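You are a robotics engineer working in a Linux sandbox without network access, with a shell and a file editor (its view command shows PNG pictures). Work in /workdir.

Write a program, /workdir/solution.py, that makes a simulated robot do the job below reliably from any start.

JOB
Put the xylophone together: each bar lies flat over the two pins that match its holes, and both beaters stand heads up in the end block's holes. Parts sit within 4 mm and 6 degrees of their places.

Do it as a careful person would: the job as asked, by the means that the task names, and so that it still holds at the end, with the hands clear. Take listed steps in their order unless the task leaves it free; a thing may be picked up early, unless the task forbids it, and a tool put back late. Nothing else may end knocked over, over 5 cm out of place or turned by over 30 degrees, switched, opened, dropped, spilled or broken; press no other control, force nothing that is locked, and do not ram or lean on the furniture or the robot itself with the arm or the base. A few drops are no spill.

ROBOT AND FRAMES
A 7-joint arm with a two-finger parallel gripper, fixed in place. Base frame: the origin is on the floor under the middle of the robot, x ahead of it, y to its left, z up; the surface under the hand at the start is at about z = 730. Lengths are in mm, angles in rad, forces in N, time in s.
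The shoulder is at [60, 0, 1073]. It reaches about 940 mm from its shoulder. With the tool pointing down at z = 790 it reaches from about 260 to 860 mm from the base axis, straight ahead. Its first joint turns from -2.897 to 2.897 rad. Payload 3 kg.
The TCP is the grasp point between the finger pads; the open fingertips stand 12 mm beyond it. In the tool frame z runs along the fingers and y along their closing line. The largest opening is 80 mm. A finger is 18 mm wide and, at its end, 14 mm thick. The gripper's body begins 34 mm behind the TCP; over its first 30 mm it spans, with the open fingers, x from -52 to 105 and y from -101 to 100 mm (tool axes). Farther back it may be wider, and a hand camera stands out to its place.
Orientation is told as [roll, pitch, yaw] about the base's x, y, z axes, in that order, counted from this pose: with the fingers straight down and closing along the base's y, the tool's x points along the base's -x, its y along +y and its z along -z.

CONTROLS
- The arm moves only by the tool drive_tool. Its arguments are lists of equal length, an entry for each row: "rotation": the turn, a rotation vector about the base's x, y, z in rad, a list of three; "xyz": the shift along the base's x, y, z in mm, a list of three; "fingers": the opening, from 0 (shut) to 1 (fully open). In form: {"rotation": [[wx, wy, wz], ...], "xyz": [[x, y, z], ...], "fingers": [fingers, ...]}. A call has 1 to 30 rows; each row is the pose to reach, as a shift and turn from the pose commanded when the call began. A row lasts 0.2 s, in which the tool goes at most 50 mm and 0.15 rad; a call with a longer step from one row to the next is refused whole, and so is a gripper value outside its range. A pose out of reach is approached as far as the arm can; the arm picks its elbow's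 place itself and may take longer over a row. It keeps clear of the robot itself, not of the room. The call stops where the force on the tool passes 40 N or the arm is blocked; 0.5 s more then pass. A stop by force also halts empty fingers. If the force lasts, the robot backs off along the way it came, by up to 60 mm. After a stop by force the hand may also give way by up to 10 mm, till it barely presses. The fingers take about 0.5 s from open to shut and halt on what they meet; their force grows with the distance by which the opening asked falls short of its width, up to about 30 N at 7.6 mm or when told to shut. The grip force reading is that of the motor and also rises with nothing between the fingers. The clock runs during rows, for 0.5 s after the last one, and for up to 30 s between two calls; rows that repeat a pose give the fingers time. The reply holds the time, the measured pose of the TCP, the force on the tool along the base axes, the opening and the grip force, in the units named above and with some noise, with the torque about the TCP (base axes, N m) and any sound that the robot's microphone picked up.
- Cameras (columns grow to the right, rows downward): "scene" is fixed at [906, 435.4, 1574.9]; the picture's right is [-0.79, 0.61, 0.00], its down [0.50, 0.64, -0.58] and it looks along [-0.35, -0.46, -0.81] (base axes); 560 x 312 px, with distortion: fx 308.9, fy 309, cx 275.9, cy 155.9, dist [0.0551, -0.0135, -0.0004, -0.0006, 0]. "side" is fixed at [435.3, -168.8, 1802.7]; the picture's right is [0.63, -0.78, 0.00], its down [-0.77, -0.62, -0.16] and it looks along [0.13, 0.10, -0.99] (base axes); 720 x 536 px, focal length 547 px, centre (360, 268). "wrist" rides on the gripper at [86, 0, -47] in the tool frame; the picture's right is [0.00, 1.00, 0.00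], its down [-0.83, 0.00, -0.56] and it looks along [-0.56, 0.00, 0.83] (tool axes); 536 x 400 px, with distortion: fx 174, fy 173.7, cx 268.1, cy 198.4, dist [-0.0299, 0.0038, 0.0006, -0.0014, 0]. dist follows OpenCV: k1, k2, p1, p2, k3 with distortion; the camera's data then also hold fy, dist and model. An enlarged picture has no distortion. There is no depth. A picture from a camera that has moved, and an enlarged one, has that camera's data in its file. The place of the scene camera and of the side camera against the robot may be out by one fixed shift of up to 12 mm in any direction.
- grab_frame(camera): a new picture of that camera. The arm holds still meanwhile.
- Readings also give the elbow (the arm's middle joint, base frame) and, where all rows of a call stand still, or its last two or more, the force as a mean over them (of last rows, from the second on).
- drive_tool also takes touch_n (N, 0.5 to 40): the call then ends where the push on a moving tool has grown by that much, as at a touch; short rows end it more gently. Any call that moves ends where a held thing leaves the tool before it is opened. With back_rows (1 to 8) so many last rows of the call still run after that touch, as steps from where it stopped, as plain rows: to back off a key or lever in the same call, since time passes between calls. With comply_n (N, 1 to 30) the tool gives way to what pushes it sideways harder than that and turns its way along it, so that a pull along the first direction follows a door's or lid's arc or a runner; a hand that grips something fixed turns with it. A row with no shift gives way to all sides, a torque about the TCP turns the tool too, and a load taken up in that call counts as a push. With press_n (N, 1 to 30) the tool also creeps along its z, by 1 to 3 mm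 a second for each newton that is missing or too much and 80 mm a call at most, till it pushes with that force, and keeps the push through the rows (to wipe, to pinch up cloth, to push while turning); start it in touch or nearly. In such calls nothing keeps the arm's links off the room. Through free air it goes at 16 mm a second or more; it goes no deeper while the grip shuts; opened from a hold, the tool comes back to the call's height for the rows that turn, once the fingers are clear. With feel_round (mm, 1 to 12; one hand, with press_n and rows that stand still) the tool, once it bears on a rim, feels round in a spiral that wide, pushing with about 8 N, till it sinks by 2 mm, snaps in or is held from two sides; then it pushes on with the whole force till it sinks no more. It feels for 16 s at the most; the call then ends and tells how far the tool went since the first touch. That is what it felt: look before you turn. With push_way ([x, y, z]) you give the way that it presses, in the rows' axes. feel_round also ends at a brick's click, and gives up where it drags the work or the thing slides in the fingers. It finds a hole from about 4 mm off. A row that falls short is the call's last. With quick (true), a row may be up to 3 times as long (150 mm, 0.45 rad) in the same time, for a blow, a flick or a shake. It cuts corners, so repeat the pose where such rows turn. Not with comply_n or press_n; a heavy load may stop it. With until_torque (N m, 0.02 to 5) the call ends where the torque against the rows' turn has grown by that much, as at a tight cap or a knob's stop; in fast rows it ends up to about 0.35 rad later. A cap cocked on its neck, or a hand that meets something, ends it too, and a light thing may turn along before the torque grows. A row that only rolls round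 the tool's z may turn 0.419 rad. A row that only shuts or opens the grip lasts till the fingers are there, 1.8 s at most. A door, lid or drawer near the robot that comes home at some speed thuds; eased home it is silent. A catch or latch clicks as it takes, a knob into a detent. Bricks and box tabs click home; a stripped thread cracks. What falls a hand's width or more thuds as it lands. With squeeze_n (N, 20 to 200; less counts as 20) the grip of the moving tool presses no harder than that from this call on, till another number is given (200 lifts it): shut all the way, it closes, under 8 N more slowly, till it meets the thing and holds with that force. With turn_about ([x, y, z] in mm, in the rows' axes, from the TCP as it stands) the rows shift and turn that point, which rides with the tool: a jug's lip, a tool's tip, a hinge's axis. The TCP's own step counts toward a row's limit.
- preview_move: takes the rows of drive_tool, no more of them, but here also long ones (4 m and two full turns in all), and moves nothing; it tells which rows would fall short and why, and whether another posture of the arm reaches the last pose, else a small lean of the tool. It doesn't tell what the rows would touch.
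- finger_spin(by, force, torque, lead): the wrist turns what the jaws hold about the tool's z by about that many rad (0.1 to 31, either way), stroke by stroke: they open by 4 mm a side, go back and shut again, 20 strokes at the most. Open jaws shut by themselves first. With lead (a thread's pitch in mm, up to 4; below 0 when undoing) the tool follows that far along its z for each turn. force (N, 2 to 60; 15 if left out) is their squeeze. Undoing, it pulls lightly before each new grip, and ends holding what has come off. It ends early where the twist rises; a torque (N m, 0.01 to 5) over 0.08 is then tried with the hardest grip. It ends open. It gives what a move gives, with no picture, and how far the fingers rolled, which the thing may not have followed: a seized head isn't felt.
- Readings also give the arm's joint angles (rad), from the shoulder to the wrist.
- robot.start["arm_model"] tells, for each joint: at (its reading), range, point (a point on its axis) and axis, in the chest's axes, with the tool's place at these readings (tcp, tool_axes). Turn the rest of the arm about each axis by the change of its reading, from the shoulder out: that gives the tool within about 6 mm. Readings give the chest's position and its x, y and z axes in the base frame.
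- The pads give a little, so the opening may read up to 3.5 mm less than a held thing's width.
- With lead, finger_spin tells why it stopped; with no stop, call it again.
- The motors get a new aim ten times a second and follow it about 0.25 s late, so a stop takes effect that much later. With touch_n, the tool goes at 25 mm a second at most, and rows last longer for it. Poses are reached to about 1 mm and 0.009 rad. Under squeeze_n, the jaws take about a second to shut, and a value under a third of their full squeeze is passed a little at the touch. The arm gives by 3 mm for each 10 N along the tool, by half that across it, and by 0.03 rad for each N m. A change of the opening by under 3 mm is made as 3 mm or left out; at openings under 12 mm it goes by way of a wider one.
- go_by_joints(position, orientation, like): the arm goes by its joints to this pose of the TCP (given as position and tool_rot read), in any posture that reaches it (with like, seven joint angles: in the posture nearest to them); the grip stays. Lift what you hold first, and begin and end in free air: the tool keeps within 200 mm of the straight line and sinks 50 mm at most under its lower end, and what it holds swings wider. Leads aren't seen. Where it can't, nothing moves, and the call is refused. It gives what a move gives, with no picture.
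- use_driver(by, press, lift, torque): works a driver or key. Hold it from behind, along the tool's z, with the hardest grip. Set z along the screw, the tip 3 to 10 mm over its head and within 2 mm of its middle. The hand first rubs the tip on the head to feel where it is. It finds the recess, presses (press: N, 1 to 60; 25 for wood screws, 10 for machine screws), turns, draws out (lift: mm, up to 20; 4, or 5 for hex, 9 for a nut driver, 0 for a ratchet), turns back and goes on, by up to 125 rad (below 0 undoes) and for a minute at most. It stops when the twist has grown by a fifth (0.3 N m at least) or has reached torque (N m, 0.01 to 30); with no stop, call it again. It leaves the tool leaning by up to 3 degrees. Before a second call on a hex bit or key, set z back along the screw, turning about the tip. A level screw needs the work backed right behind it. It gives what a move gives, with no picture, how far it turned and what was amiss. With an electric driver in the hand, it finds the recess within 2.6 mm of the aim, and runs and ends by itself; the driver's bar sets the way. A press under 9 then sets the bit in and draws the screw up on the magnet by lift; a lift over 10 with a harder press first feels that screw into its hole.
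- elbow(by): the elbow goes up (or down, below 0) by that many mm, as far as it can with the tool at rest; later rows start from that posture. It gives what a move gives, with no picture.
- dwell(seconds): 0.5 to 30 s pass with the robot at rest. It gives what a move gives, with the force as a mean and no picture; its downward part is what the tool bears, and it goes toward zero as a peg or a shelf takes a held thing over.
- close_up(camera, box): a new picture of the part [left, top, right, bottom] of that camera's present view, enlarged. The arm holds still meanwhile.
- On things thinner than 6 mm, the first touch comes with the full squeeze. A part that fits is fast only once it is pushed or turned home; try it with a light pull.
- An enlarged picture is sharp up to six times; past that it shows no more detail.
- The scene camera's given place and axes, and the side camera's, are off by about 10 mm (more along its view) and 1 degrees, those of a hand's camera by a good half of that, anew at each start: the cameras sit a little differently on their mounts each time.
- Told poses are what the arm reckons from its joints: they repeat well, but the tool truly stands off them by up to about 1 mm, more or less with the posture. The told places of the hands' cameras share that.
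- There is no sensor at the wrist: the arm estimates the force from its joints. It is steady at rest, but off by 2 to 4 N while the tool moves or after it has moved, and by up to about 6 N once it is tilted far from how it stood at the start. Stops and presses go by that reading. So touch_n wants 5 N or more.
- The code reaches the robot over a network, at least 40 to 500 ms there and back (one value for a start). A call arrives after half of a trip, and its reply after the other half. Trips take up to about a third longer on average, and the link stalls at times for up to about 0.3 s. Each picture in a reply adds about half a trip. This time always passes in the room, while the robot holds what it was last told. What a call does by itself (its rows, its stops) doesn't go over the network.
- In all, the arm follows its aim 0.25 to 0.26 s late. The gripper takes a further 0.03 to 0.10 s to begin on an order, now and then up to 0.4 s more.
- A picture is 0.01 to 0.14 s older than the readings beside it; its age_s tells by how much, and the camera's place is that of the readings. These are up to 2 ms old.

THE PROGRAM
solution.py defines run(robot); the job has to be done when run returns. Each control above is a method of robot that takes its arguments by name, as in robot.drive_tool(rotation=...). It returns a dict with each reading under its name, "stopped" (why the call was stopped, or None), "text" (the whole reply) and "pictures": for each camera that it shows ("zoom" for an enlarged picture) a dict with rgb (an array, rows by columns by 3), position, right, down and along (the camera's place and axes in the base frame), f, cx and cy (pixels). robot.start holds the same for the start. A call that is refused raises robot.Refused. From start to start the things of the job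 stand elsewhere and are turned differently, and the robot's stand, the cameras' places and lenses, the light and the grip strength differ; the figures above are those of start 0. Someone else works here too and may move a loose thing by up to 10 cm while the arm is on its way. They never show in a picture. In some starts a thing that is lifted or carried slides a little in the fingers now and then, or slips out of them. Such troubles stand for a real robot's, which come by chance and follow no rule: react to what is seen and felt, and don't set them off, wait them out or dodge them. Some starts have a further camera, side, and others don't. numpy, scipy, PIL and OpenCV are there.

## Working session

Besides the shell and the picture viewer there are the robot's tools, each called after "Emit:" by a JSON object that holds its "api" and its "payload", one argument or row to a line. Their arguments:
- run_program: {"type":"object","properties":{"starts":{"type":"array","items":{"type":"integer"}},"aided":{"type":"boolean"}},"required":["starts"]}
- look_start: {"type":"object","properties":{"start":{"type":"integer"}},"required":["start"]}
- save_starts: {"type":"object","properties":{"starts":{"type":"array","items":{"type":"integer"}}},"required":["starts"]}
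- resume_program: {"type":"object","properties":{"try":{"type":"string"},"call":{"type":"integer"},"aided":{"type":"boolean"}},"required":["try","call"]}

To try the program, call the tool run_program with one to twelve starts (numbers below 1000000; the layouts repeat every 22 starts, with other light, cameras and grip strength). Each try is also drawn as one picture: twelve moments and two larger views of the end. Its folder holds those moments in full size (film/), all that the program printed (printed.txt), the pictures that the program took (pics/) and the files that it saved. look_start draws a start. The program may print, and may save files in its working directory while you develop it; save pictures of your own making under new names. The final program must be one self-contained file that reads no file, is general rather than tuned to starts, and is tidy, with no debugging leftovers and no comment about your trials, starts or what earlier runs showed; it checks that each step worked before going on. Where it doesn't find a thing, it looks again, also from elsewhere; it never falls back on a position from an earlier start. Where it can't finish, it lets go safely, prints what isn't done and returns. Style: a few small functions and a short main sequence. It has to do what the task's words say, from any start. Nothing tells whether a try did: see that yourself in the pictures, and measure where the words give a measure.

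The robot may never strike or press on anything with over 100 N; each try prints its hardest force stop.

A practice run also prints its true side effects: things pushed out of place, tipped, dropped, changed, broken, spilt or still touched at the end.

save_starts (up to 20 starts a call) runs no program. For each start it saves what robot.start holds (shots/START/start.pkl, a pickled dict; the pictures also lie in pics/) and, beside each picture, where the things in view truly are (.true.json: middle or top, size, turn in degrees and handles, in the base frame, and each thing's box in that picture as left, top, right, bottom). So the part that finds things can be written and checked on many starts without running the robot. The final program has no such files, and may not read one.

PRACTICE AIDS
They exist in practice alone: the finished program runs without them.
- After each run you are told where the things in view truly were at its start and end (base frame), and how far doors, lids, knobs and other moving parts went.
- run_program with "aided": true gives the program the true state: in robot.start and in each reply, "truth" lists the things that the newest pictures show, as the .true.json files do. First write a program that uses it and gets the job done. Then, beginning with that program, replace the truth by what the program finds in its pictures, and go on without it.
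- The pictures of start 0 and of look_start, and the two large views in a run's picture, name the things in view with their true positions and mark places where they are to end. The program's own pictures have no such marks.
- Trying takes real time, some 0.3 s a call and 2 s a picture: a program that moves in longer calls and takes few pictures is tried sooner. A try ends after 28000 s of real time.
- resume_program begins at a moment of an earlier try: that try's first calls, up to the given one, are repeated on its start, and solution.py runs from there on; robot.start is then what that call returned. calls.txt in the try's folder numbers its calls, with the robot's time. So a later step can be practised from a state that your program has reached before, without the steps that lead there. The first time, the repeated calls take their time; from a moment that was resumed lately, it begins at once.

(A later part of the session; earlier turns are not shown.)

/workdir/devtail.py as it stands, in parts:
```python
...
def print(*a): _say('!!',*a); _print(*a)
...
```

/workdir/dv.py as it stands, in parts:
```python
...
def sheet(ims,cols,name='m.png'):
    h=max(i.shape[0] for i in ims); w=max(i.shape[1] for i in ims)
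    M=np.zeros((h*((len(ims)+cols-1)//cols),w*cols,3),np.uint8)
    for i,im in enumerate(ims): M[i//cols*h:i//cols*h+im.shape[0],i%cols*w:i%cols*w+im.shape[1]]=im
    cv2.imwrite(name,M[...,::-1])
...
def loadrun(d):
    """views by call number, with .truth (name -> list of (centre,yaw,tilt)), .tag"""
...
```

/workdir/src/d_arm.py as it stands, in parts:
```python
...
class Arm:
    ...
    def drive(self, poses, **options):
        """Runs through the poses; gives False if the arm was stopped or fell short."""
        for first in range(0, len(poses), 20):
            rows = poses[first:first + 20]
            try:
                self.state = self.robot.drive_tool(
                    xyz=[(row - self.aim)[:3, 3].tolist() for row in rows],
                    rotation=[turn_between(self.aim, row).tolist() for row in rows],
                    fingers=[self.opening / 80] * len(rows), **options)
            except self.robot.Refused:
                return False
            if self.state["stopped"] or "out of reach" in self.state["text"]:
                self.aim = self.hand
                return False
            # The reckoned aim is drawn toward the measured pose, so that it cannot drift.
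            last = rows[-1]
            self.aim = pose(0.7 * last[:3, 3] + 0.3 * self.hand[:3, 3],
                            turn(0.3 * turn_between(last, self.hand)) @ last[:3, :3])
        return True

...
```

Emit:
{"api": "run_program", "payload": {
  "starts": [7,8,21],
  "aided": true
}}

```text
start 7: the program ran to its end; ended at 955 s after 453 calls; force stops 0; side effects: none; picture: runs/014_start7/film.png
truly, at the start (base frame, mm): red xylophone bar middle [270.0, 645.0, 755.0], turned -45.0 degrees; orange xylophone bar middle [733.0, 274.0, 755.0], turned -45.0 degrees; yellow xylophone bar middle [362.0, 737.0, 755.0], turned -45.0 degrees; green xylophone bar middle [641.0, 182.0, 755.0], turned -45.0 degrees; teal xylophone bar middle [779.0, 320.0, 755.0], turned -45.0 degrees; blue xylophone bar middle [224.0, 599.0, 755.0], turned -45.0 degrees; purple xylophone bar middle [687.0, 228.0, 755.0], turned -45.0 degrees; pink xylophone bar middle [316.0, 691.0, 755.0], turned -45.0 degrees; xylophone beater middle [415.0, 776.0, 762.0], turned 45.0 degrees; xylophone beater middle [818.0, 374.0, 762.0], turned -135.0 degrees
truly, at the end (base frame, mm): red xylophone bar middle [438.0, 590.0, 788.0], turned -135.0 degrees; orange xylophone bar middle [464.0, 564.0, 788.0], turned 45.0 degrees; yellow xylophone bar middle [490.0, 538.0, 788.0], turned -135.0 degrees; green xylophone bar middle [516.0, 512.0, 788.0], turned 45.0 degrees; teal xylophone bar middle [542.0, 485.0, 788.0], turned 45.0 degrees; blue xylophone bar middle [569.0, 459.0, 788.0], turned -135.0 degrees; purple xylophone bar middle [594.0, 433.0, 788.0], turned 45.0 degrees; pink xylophone bar middle [621.0, 407.0, 788.0], turned -135.0 degrees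; xylophone beater middle [625.0, 360.0, 830.0], turned -47.0 degrees; xylophone beater middle [667.0, 403.0, 830.0], turned 89.0 degrees; xylophone frame middle [535.0, 493.0, 774.0], turned -45.0 degrees; plywood board middle [521.0, 479.0, 746.0], turned -45.0 degrees; red t-shirt middle [945.0, 497.0, 761.0], its own corners (two of the hem, then the upper outer ends) [[949.0, 460.0, 731.0], [909.0, 510.0, 731.0], [866.0, 542.0, 731.0], [999.0, 496.0, 731.0]], the middle of its top edge [938.0, 521.0, 788.0], 20% lying open
truly, parts that move: top right linen drawer slides from 0 (shut) to 304 (open) mm: 0 at the start, 0 to 0 on the way, 0 at the end
beater: it does not line up
beater: it does not line up
beater: it does not line up
beater: it does not line up
beater: it does not line up
beater: it does not line up
the xylophone is together

start 8: the program ran to its end; ended at 358 s after 204 calls; force stops 0; side effects: none; picture: runs/014_start8/film.png
truly, at the start (base frame, mm): red xylophone bar middle [597.0, 165.0, 755.0], turned -90.0 degrees; orange xylophone bar middle [662.0, -425.0, 755.0], turned -90.0 degrees; yellow xylophone bar middle [727.0, 165.0, 755.0], turned -90.0 degrees; green xylophone bar middle [532.0, -425.0, 755.0], turned -90.0 degrees; teal xylophone bar middle [727.0, -425.0, 755.0], turned -90.0 degrees; blue xylophone bar middle [532.0, 165.0, 755.0], turned -90.0 degrees; purple xylophone bar middle [597.0, -425.0, 755.0], turned -90.0 degrees; pink xylophone bar middle [662.0, 165.0, 755.0], turned -90.0 degrees; xylophone beater middle [793.0, 155.0, 762.0], turned 0.0 degrees; xylophone beater middle [793.0, -415.0, 762.0], turned 180.0 degrees; xylophone frame middle [677.0, -130.0, 774.0],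 turned -90.0 degrees; plywood board middle [657.0, -130.0, 746.0], turned -90.0 degrees
truly, at the end (base frame, mm): red xylophone bar middle [677.0, 7.0, 788.0], turned 180.0 degrees; orange xylophone bar middle [678.0, -30.0, 788.0], turned 0.0 degrees; yellow xylophone bar middle [676.0, -67.0, 788.0], turned 180.0 degrees; green xylophone bar middle [676.0, -104.0, 788.0], turned 0.0 degrees; teal xylophone bar middle [677.0, -141.0, 788.0], turned 0.0 degrees; blue xylophone bar middle [677.0, -178.0, 788.0], turned 180.0 degrees; purple xylophone bar middle [676.0, -214.0, 788.0], turned 0.0 degrees; pink xylophone bar middle [677.0, -253.0, 788.0], turned 180.0 degrees; xylophone beater middle [707.0, -284.0, 830.0], turned -106.0 degrees; xylophone beater middle [650.0, -284.0, 830.0], turned 21.0 degrees; xylophone frame middle [677.0, -130.0, 774.0], turned -90.0 degrees; plywood board middle [657.0, -130.0, 746.0], turned -90.0 degrees; red t-shirt middle [969.0, -417.0, 761.0], its own corners (two of the hem, then the upper outer ends) [[946.0, -446.0, 731.0], [954.0, -383.0, 731.0], [945.0, -330.0, 731.0], [1007.0, -456.0, 731.0]], the middle of its top edge [981.0, -396.0, 788.0], 20% lying open
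truly, parts that move: top right linen drawer slides from 0 (shut) to 304 (open) mm: 0 at the start, 0 to 0 on the way, 0 at the end
the xylophone is together

start 21: the program ran to its end; ended at 421 s after 219 calls; force stops 0; side effects: none; picture: runs/014_start21/film.png
truly, at the start (base frame, mm): red xylophone bar middle [547.0, 115.0, 755.0], turned -90.0 degrees; orange xylophone bar middle [612.0, -475.0, 755.0], turned -90.0 degrees; yellow xylophone bar middle [677.0, 115.0, 755.0], turned -90.0 degrees; green xylophone bar middle [482.0, -475.0, 755.0], turned -90.0 degrees; teal xylophone bar middle [677.0, -475.0, 755.0], turned -90.0 degrees; blue xylophone bar middle [482.0, 115.0, 755.0], turned -90.0 degrees; purple xylophone bar middle [547.0, -475.0, 755.0], turned -90.0 degrees; pink xylophone bar middle [612.0, 115.0, 755.0], turned -90.0 degrees; xylophone beater middle [743.0, 105.0, 762.0], turned 0.0 degrees; xylophone beater middle [743.0, -465.0, 762.0], turned 180.0 degrees; xylophone frame middle [627.0, -180.0, 774.0], turned -90.0 degrees; plywood board middle [607.0, -180.0, 746.0], turned -90.0 degrees
truly, at the end (base frame, mm): red xylophone bar middle [627.0, -43.0, 788.0], turned 180.0 degrees; orange xylophone bar middle [627.0, -80.0, 788.0], turned 0.0 degrees; yellow xylophone bar middle [627.0, -116.0, 788.0], turned 180.0 degrees; green xylophone bar middle [627.0, -153.0, 788.0], turned 0.0 degrees; teal xylophone bar middle [627.0, -189.0, 788.0], turned 0.0 degrees; blue xylophone bar middle [627.0, -226.0, 788.0], turned -180.0 degrees; purple xylophone bar middle [627.0, -264.0, 788.0], turned 0.0 degrees; pink xylophone bar middle [626.0, -302.0, 788.0], turned -180.0 degrees; xylophone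 beater middle [658.0, -340.0, 830.0], turned -112.0 degrees; xylophone beater middle [598.0, -337.0, 830.0], turned 22.0 degrees; xylophone frame middle [627.0, -180.0, 774.0], turned -90.0 degrees; plywood board middle [607.0, -180.0, 746.0], turned -90.0 degrees; red t-shirt middle [919.0, -467.0, 761.0], its own corners (two of the hem, then the upper outer ends) [[896.0, -496.0, 731.0], [904.0, -432.0, 731.0], [895.0, -380.0, 731.0], [957.0, -506.0, 731.0]], the middle of its top edge [931.0, -445.0, 788.0], 20% lying open
truly, parts that move: top right linen drawer slides from 0 (shut) to 304 (open) mm: 0 at the start, 0 to 0 on the way, 0 at the end
the xylophone is together
```

```bash
cd /workdir; for s in 7 8 21; do echo == $s; grep -E "hole|see_in_hand beater|feel_round|see_in_seat|feel_to<stand|!!" runs/014_start$s/trace.txt | sed -e 's/<<module>//; s/drive_tool //; s/xylophone //' | awk '/hole/{h++; if(h>4&&h<30)next} /see_in_hand/{k++; if(k>5&&k<36)next} /see_in_seat/{if($3=="bar"){printf "%s %s, ",$2,$4; next}} {print}' | cut -c1-700 | cut -c1-175; done
```

```text
== 7
53 look see_in_seat<check<fit_part 514
pink 0.95, pink 0.95, 66 look see_in_seat<check<fit_part 463
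blue 0.95, blue 0.94, 79 look see_in_seat<check<fit_part 411
green 0.93, green 0.96, 92 look see_in_seat<check<fit_part 371
orange 0.94, orange 0.96, 105 look see_in_seat<check<fit_part 498
purple 0.90, purple 0.90, 118 look see_in_seat<check<fit_part 447
teal 0.96, teal 0.96, 131 look see_in_seat<check<fit_part 392
yellow 0.97, yellow 0.97, 144 look see_in_seat<check<fit_part 364
red 0.96, red 0.95,     see_in_hand beater 0.87 [818.1 374.1 811.8 -44.4 -0.6 -22.9] moved [-0.4 0.2 -0.2 -0.1 0.4 0.0] hand -14.8 0.2 0.8 -0.1 0.4 0.0
    see_in_hand beater 0.92 [675.1 398.7 896.6 112.8 89.6 0.1] moved [0.1 -0.1 -0.1 -0.0 -0.0 -0.0] hand -14.7 0.1 0.7 -0.1 0.4 0.0
    look hole 0.00 [534.6 493.1 740.9 45.0 0.0 0.0] moved [0.0 -0.0 0.0 0.0 0.0 0.0] 
    see_in_hand beater 0.95 [675.4 398.8 895.8 -78.1 89.9 -0.0] moved [-0.1 -0.0 0.1 -0.0 0.0 0.0] hand -14.8 0.1 0.7 -0.1 0.4 0.0
    look hole 0.00 [534.5 492.9 740.9 45.2 0.0 0.0] moved [0.0 0.0 0.0 0.0 0.0 0.0] 
    see_in_hand beater 0.97 [674.9 398.6 896.1 158.6 89.8 0.1] moved [-0.0 0.1 -0.5 -0.0 0.3 0.0] hand -14.8 0.2 0.3 -0.1 0.8 0.0
    look hole 0.00 [534.1 492.9 740.9 45.3 0.0 0.0] moved [0.0 0.0 0.0 -0.0 0.0 0.0] 
    see_in_hand beater 0.94 [674.3 398.8 895.9 -105.4 89.6 0.2] moved [0.0 -0.0 0.3 0.0 -0.3 0.0] hand -14.7 0.2 0.6 -0.1 0.5 0.0
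    look hole 0.00 [533.8 492.8 740.9 45.1 0.0 0.0] moved [0.0 0.0 0.0 -0.0 0.0 0.0] 
!! beater: it does not line up
!! beater: it does not line up
!! beater: it does not line up
!! beater: it does not line up
!! beater: it does not line up
    see_in_hand beater 0.96 [675.3 398.4 893.1 140.1 89.8 0.1] moved [-2.8 0.0 0.1 -0.0 -0.0 -0.0] hand -29.4 0.2 3.6 -0.1 0.1 -0.0
    look hole 0.00 [534.3 492.6 740.9 45.2 0.0 0.0] moved [0.0 0.0 0.0 0.0 0.0 0.0] 
!! beater: it does not line up
    see_in_hand beater 0.94 [414.8 775.5 811.3 135.0 -0.1 22.9] moved [-0.4 -0.0 -0.5 0.1 0.3 -0.0] hand 9.2 -0.0 0.5 0.1 0.3 -0.0
    see_in_hand beater 0.92 [635.9 358.6 896.6 129.5 90.0 0.0] moved [0.1 0.2 -0.2 -0.1 -0.2 -0.0] hand 9.3 0.1 0.3 -0.0 0.1 0.0
    look hole 1.00 [534.4 492.6 740.9 45.2 0.0 0.0] moved [0.1 -0.3 0.0 -0.0 0.0 0.0] 
    see_in_hand beater 0.92 [636.2 358.3 869.0 106.6 89.9 0.0] moved [-0.0 0.0 -0.0 -0.0 -0.0 -0.0] hand 9.3 0.1 0.3 -0.0 0.1 0.0
    look hole 1.00 [534.1 492.8 740.9 45.2 0.0 0.0] moved [-0.1 0.3 0.0 -0.0 0.0 0.0] 
401 feel_to<stand_beater<fit_part 20 t 882.6 [625.7, 361.7, 823.4] [-0.5, 2.9, 1.3] w 6.5 q [0.3, 1.0, -0.0, 1.6, 1.7, 1.5, 0.5]  
402 feel_to<stand_beater<fit_part 7 t 884.4 [626.1, 362.1, 820.8] [-0.2, 2.2, 1.4] w 6.5 q [0.3, 1.0, -0.0, 1.6, 1.6, 1.5, 0.5] stopped in row 6: the force on the tool changed
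405 look see_in_seat<check<fit_part 311
    see_in_seat beater 0.58 [625.4 360.2 829.2 139.0 88.6 0.9] moved [0.0 -0.6 -1.9 -0.9 1.1 0.0] 
    see_in_seat beater 0.88 [625.7 359.2 830.2 -113.6 88.7 0.7] moved [1.0 0.1 -1.1 0.2 -2.2 0.0] 
409 look see_in_seat<check<fit_part 576
    see_in_seat beater 0.56 [623.5 360.6 829.2 -127.0 88.5 1.1] moved [0.0 -2.4 -1.3 -1.1 -1.0 -0.0] 
    see_in_seat beater 0.50 [623.4 360.4 831.1 -129.2 87.9 1.6] moved [1.9 -0.2 -0.1 -0.5 -0.4 -0.0] 
    see_in_hand beater 0.81 [804.8 384.6 817.1 -44.6 4.7 -18.4] moved [0.4 0.7 5.0 -0.5 -4.6 -0.0] hand -14.0 0.7 6.0 -0.5 -4.6 -0.0
    see_in_hand beater 0.95 [674.4 402.1 896.2 -53.6 88.2 -0.5] moved [0.2 -0.5 2.4 0.4 -2.0 0.0] hand -13.6 0.2 8.3 -0.1 -6.7 0.0
    look hole 1.00 [534.6 493.3 740.9 45.2 0.0 0.0] moved [0.7 0.0 0.0 -0.0 0.0 0.0] 
    see_in_hand beater 0.91 [676.1 401.0 868.2 96.0 89.6 -0.1] moved [0.0 -0.0 -0.2 0.0 0.2 -0.0] hand -13.6 0.1 8.1 -0.1 -6.5 0.0
    look hole 1.00 [534.2 493.3 740.9 45.2 0.0 0.0] moved [-0.3 0.2 0.0 -0.0 0.0 0.0] 
427 feel_to<stand_beater<fit_part 20 t 931.7 [667.4, 396.2, 847.4] [-0.4, 1.4, 2.2] w 6.5 q [0.2, 1.1, 0.2, 1.3, 1.3, 1.4, 0.8]  
428 feel_to<stand_beater<fit_part 7 t 933.5 [667.6, 396.4, 844.6] [-2.0, 1.4, 3.2] w 6.8 q [0.2, 1.1, 0.2, 1.3, 1.3, 1.4, 0.8] stopped in row 5: the force on the tool changed 
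431 look see_in_seat<check<fit_part 396
    see_in_seat beater 0.90 [666.4 403.5 829.2 90.6 88.1 -0.6] moved [0.0 1.4 0.6 0.6 1.8 -0.0] 
    see_in_seat beater 0.90 [666.7 402.9 830.2 72.4 88.9 -0.6] moved [1.0 0.0 -0.7 -0.0 -1.0 -0.0] 
435 look see_in_seat<check<inspect 649
pink 0.96, pink 0.96, 436 look see_in_seat<check<inspect 616
purple 0.89, purple 0.87, 437 look see_in_seat<check<inspect 587
blue 0.85, blue 0.65, 438 look see_in_seat<check<inspect 564
teal 0.96, teal 0.97, 439 look see_in_seat<check<inspect 534
green 0.77, green 0.89, 442 look see_in_seat<check<inspect 405
green 0.97, green 0.98, 443 look see_in_seat<check<inspect 380
yellow 0.84, yellow 0.86, 444 look see_in_seat<check<inspect 358
orange 0.95, orange 0.96, 445 look see_in_seat<check<inspect 336
red 0.90, red 0.97, 446 look see_in_seat<check<inspect 375
    see_in_seat beater 0.38 [667.6 403.6 829.2 3.5 87.3 -2.6] moved [0.0 2.5 0.5 2.6 -0.8 0.0] 
    see_in_seat beater 0.38 [666.3 403.9 831.1 132.7 88.4 0.6] moved [1.9 -1.2 0.8 -3.2 2.3 0.1] 
449 look see_in_seat<check<inspect 581
    see_in_seat beater 0.67 [665.2 403.8 829.2 47.3 88.1 -1.7] moved [0.0 1.1 1.5 1.7 0.9 -0.0] 
    see_in_seat beater 0.67 [665.1 403.7 829.8 47.0 88.4 -1.4] moved [0.6 -0.1 -0.1 -0.3 -0.1 -0.0] 
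450 look see_in_seat<check<inspect 672
    see_in_seat beater 0.00 [624.0 359.0 829.2 -175.5 88.4 1.6] moved [0.0 -1.7 -3.1 -1.6 0.2 0.0] 
    see_in_seat beater 0.00 [624.0 359.0 829.4 -175.2 88.4 1.6] moved [0.2 -0.0 -0.0 -0.0 -0.0 -0.0] 
453 look see_in_seat<check<inspect 571
    see_in_seat beater 0.52 [623.6 360.8 829.2 -126.1 88.6 1.0] moved [0.0 -2.0 -1.3 -1.0 -0.9 -0.0] 
    see_in_seat beater 0.54 [623.4 360.5 831.5 -129.4 87.8 1.7] moved [2.3 -0.2 -0.1 -0.7 -0.5 -0.0] 
!! the is together
== 8
51 look see_in_seat<check<fit_part 476
pink 0.95, pink 0.95, 64 look see_in_seat<check<fit_part 424
blue 0.88, blue 0.87, 77 look see_in_seat<check<fit_part 383
green 0.96, green 0.94, 90 look see_in_seat<check<fit_part 340
orange 0.97, orange 0.97, 103 look see_in_seat<check<fit_part 466
purple 0.96, purple 0.96, 116 look see_in_seat<check<fit_part 404
teal 0.94, teal 0.88, 129 look see_in_seat<check<fit_part 370
yellow 0.96, yellow 0.97, 142 look see_in_seat<check<fit_part 334
red 0.98, red 0.98,     see_in_hand beater 0.81 [793.1 155.1 811.3 89.6 -0.0 -0.1] moved [-0.3 0.0 -0.1 0.1 0.1 -0.0] hand -14.7 0.0 0.9 0.1 0.1 -0.0
    see_in_hand beater 0.95 [708.5 -297.0 896.3 49.6 89.9 -0.0] moved [0.0 0.1 0.4 -0.1 0.0 0.0] hand -14.6 0.1 1.3 0.0 0.1 0.0
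    look hole 1.00 [677.1 -129.9 740.8 -0.2 0.0 0.0] moved [0.8 0.6 0.0 -0.0 0.0 0.0] 
    see_in_hand beater 0.96 [708.7 -296.5 867.1 52.9 89.8 -0.0] moved [-0.0 -0.0 -0.0 0.0 0.0 -0.0] hand -14.6 0.1 1.3 0.0 0.2 0.0
    look hole 1.00 [677.2 -130.0 740.8 -0.2 0.0 0.0] moved [0.1 -0.1 0.0 -0.0 0.0 0.0] 
158 feel_to<stand_beater<fit_part 20 t 291.9 [704.0, -287.9, 847.9] [-0.1, 2.5, -0.4] w 6.6 q [-0.6, 1.1, -0.2, 1.3, 1.6, 1.8, 0.7]  
159 feel_to<stand_beater<fit_part 7 t 293.6 [704.2, -288.6, 844.6] [-0.4, 2.8, 1.2] w 6.6 q [-0.6, 1.1, -0.2, 1.3, 1.7, 1.8, 0.7] stopped in row 5: the force on the tool chang
162 look see_in_seat<check<fit_part 338
    see_in_seat beater 0.90 [707.6 -282.8 829.1 59.4 86.5 0.3] moved [0.0 0.0 5.3 -0.3 3.5 0.0] 
    see_in_seat beater 0.92 [706.5 -284.5 830.0 60.5 87.0 0.3] moved [0.8 0.0 -2.1 -0.0 -0.5 -0.0] 
    see_in_hand beater 0.94 [791.2 -415.7 811.6 -90.2 -0.1 -22.8] moved [0.3 0.1 -0.8 0.0 0.3 -0.0] hand -6.1 0.1 0.2 0.0 0.3 -0.0
    see_in_hand beater 0.95 [652.4 -296.1 895.9 -78.0 89.9 -0.1] moved [0.1 -0.0 -0.1 0.0 -0.1 0.0] hand -6.0 0.1 0.1 0.0 0.2 -0.0
    look hole 1.00 [677.1 -130.3 740.8 -0.2 0.0 0.0] moved [-0.1 -0.3 0.0 -0.0 0.0 0.0] 
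    look hole 1.00 [677.0 -130.4 740.8 -0.2 0.0 0.0] moved [-0.1 -0.1 0.0 -0.0 0.0 0.0] 
181 feel_to<stand_beater<fit_part 20 t 336.4 [648.3, -287.5, 838.7] [1.1, 4.4, 0.8] w 6.8 q [-0.6, 1.0, -0.2, 1.5, 1.6, 1.8, 0.6]  
182 feel_to<stand_beater<fit_part 7 t 338.2 [648.4, -287.4, 835.9] [-0.1, 3.8, 0.7] w 6.8 q [-0.6, 1.0, -0.2, 1.5, 1.6, 1.8, 0.6] stopped in row 6: the force on the tool chang
185 look see_in_seat<check<fit_part 314
    see_in_seat beater 0.58 [650.4 -285.5 829.1 44.7 87.6 -0.4] moved [0.0 0.6 2.6 0.4 2.4 -0.0] 
    see_in_seat beater 0.90 [649.6 -286.8 830.2 16.1 89.3 -0.4] moved [1.1 0.0 -1.6 0.0 -1.8 0.0] 
189 look see_in_seat<check<fit_part 576
    see_in_seat beater 0.79 [649.9 -283.9 829.1 58.5 86.7 0.2] moved [0.0 -0.8 3.8 -0.2 3.3 0.0] 
    see_in_seat beater 0.79 [649.6 -283.8 830.9 70.0 87.1 0.7] moved [1.7 -0.3 -0.3 -0.5 -0.5 -0.0] 
192 look see_in_seat<check<inspect 649
pink 0.95, pink 0.95, 193 look see_in_seat<check<inspect 622
purple 0.88, purple 0.85, 194 look see_in_seat<check<inspect 592
blue 0.77, blue 0.90, 197 look see_in_seat<check<inspect 454
blue 0.97, blue 0.96, 198 look see_in_seat<check<inspect 423
teal 0.83, teal 0.84, 199 look see_in_seat<check<inspect 395
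green 0.89, green 0.71, 200 look see_in_seat<check<inspect 370
yellow 0.92, yellow 0.90, 201 look see_in_seat<check<inspect 350
orange 0.84, orange 0.84, 202 look see_in_seat<check<inspect 332
red 0.88, red 0.84, 203 look see_in_seat<check<inspect 375
    see_in_seat beater 0.99 [707.2 -285.4 829.1 31.0 87.2 -1.1] moved [0.0 1.0 3.5 1.1 2.6 -0.0] 
    see_in_seat beater 1.00 [707.0 -285.0 830.2 67.0 87.0 0.6] moved [1.1 -0.4 0.1 -1.8 0.3 0.0] 
204 look see_in_seat<check<inspect 408
    see_in_seat beater 0.79 [649.6 -284.2 829.1 32.8 87.9 -0.8] moved [0.0 -0.9 3.3 0.8 2.0 -0.0] 
    see_in_seat beater 0.75 [649.5 -284.0 830.2 62.0 87.4 0.3] moved [1.1 -0.2 0.1 -1.1 0.6 0.0] 
!! the is together
== 21
51 look see_in_seat<check<fit_part 421
pink 0.95, pink 0.95, 64 look see_in_seat<check<fit_part 372
blue 0.94, blue 0.96, 77 look see_in_seat<check<fit_part 330
green 0.95, green 0.95, 90 look see_in_seat<check<fit_part 292
orange 0.97, orange 0.96, 103 look see_in_seat<check<fit_part 410
purple 0.92, purple 0.93, 116 look see_in_seat<check<fit_part 365
teal 0.94, teal 0.94, 129 look see_in_seat<check<fit_part 323
yellow 0.98, yellow 0.98, 142 look see_in_seat<check<fit_part 289
red 0.97, red 0.97,     see_in_hand beater 0.92 [741.8 104.9 812.5 90.0 -0.4 -0.0] moved [-0.6 -0.2 -0.3 -0.1 0.3 0.0] hand -15.0 -0.2 0.7 -0.1 0.3 0.0
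    see_in_hand beater 1.00 [660.9 -347.3 897.1 -135.1 89.6 0.1] moved [0.0 0.1 0.2 -0.1 -0.2 -0.0] hand -14.9 -0.0 1.0 -0.3 0.1 0.0
    look hole 0.99 [626.9 -180.5 741.5 0.2 0.0 0.0] moved [-0.8 -0.1 0.0 -0.0 0.0 0.0] 
    see_in_hand beater 0.90 [659.4 -346.8 868.7 161.5 89.9 0.1] moved [0.0 -0.0 -0.0 0.0 0.0 -0.0] hand -14.9 -0.1 1.0 -0.2 0.1 0.0
    look hole 0.99 [625.8 -181.0 741.5 0.2 0.0 0.0] moved [-1.0 -0.5 0.0 -0.0 0.0 0.0] 
158 feel_to<stand_beater<fit_part 20 t 327.7 [653.3, -338.7, 848.0] [2.9, -2.3, 1.0] w 6.5 q [-0.5, 1.2, -0.5, 1.3, 1.8, 2.0, 0.7]  
159 feel_to<stand_beater<fit_part 7 t 329.8 [654.1, -338.9, 845.7] [2.4, -1.9, 1.3] w 6.5 q [-0.5, 1.2, -0.5, 1.3, 1.8, 2.0, 0.7] stopped in row 6: the force on the tool chang
162 look see_in_seat<check<fit_part 293
    see_in_seat beater 0.12 [645.0 -350.8 829.8 85.3 85.8 2.1] moved [0.0 -0.2 -15.8 -2.1 3.6 0.1] 
    see_in_seat beater 0.29 [638.7 -362.3 839.4 -153.7 83.9 3.0] moved [8.7 1.8 -13.6 -0.9 -9.0 -0.1] 
166 look see_in_seat<check<fit_part 571
    see_in_seat beater 0.75 [657.1 -339.6 829.8 -33.7 84.8 -5.2] moved [0.0 3.8 -0.4 5.2 0.1 -0.0] 
    see_in_seat beater 0.77 [656.9 -339.6 830.5 -35.5 85.1 -4.9] moved [0.8 -0.2 -0.1 -0.3 -0.2 -0.0] 
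    see_in_hand beater 0.92 [741.3 -465.9 813.0 -89.5 0.1 -20.4] moved [0.4 -0.0 -1.1 -0.2 0.1 0.0] hand -14.0 -0.0 -0.1 -0.2 0.1 0.0
    see_in_hand beater 0.95 [602.6 -346.7 896.3 138.1 89.7 0.3] moved [0.1 -0.0 -0.0 -0.1 -0.0 -0.0] hand -13.9 -0.0 -0.1 -0.3 0.0 0.0
    look hole 1.00 [626.3 -180.8 741.5 0.2 0.0 0.0] moved [0.7 -0.5 0.0 0.0 0.0 0.0] 
    look hole 0.95 [625.9 -180.3 741.5 0.2 0.0 0.0] moved [-0.4 0.5 0.0 0.0 0.0 0.0] 
184 feel_to<stand_beater<fit_part 20 t 381.0 [598.5, -337.8, 847.9] [2.5, -1.6, 1.4] w 6.8 q [-0.6, 1.1, -0.4, 1.5, 1.6, 2.0, 0.6]  
185 feel_to<stand_beater<fit_part 7 t 382.9 [598.5, -337.6, 844.6] [2.6, -2.3, 2.2] w 6.8 q [-0.6, 1.1, -0.4, 1.5, 1.6, 2.0, 0.6] stopped in row 6: the force on the tool chang
188 look see_in_seat<check<fit_part 289
    see_in_seat beater 0.58 [598.1 -337.2 829.8 55.6 88.0 0.0] moved [0.0 -0.4 -0.1 -0.0 2.0 0.0] 
    see_in_seat beater 0.93 [597.7 -337.8 830.9 68.8 89.9 0.0] moved [1.2 -0.0 -0.7 -0.0 -1.9 -0.0] 
192 look see_in_seat<check<fit_part 576
    see_in_seat beater 0.40 [598.2 -336.9 829.8 -17.3 89.0 -0.9] moved [0.0 -0.8 0.1 0.9 0.3 -0.0] 
    see_in_seat beater 0.35 [597.7 -336.9 834.7 -163.4 88.8 0.7] moved [5.0 -0.5 -0.3 -1.7 -1.2 -0.0] 
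195 look see_in_seat<check<fit_part 586
    see_in_seat beater 0.79 [598.0 -337.1 829.8 20.3 89.0 -0.6] moved [0.0 -0.8 -0.8 0.6 0.8 -0.0] 
    see_in_seat beater 0.79 [597.8 -337.3 831.2 -12.0 89.5 -0.5] moved [1.5 -0.1 -0.3 -0.1 -0.6 -0.0] 
198 look see_in_seat<check<inspect 648
pink 0.95, pink 0.96, 199 look see_in_seat<check<inspect 616
purple 0.86, purple 0.86, 200 look see_in_seat<check<inspect 586
blue 0.83, blue 0.88, 201 look see_in_seat<check<inspect 564
teal 0.94, teal 0.93, 202 look see_in_seat<check<inspect 529
green 0.74, green 0.97, 205 look see_in_seat<check<inspect 403
green 0.98, green 0.98, 206 look see_in_seat<check<inspect 380
yellow 0.93, yellow 0.94, 207 look see_in_seat<check<inspect 356
orange 0.97, orange 0.96, 208 look see_in_seat<check<inspect 338
red 0.97, red 0.97, 209 look see_in_seat<check<inspect 375
    see_in_seat beater 0.04 [657.3 -337.5 829.8 -20.3 88.0 -1.9] moved [0.0 1.8 1.2 1.9 0.5 -0.0] 
    see_in_seat beater 0.17 [656.9 -337.0 823.1 48.0 88.7 -0.2] moved [-6.7 -0.4 0.2 -1.7 0.8 0.0] 
212 look see_in_seat<check<inspect 580
    see_in_seat beater 0.67 [657.1 -339.7 829.8 -33.6 84.9 -5.1] moved [0.0 3.8 -0.5 5.1 0.1 -0.0] 
    see_in_seat beater 0.67 [656.9 -339.7 830.5 -35.5 85.2 -4.8] moved [0.7 -0.2 -0.1 -0.3 -0.2 -0.0] 
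213 look see_in_seat<check<inspect 672
    see_in_seat beater 0.00 [598.4 -337.7 829.8 -87.9 90.0 -0.0] moved [0.0 0.2 -0.2 0.0 -0.0 0.0] 
    see_in_seat beater 0.00 [598.4 -335.4 830.6 -94.5 88.1 -1.0] moved [0.8 -1.2 1.9 1.0 -1.6 0.0] 
216 look see_in_seat<check<inspect 576
    see_in_seat beater 0.42 [598.1 -337.0 829.8 -17.7 89.1 -0.9] moved [0.0 -0.7 -0.0 0.9 0.3 -0.0] 
    see_in_seat beater 0.42 [597.5 -337.1 834.4 -161.6 89.0 0.6] moved [4.7 -0.5 -0.4 -1.5 -1.1 -0.0] 
219 look see_in_seat<check<inspect 591
    see_in_seat beater 0.73 [597.9 -337.2 829.8 23.3 88.8 -0.6] moved [0.0 -0.8 -0.9 0.6 1.0 -0.0] 
    see_in_seat beater 0.79 [597.8 -337.3 831.2 -3.7 89.4 -0.5] moved [1.5 -0.1 -0.2 -0.1 -0.7 -0.0] 
!! the is together
```

```bash
cd /workdir; cat > t12.py <<'E'
from dv import *
ims=[]
V,tags,m,F=loadrun('runs/014_start7')
ns=[n for n,t in tags.items() if t.startswith('line_up<stand')]
print(ns[:4],ns[-8:])
for n in (ns[0],ns[1],ns[-8],ns[-6],ns[-4],ns[-2]): ims.append(V[n].raw)
V,tags,m,F=loadrun('runs/014_start21')
for n in (162,192,209): ims.append(V[n].raw)
sheet(ims,3)
E
python t12.py
```

```text
[155, 156, 162, 163] [395, 396, 398, 399, 421, 422, 424, 425]
```

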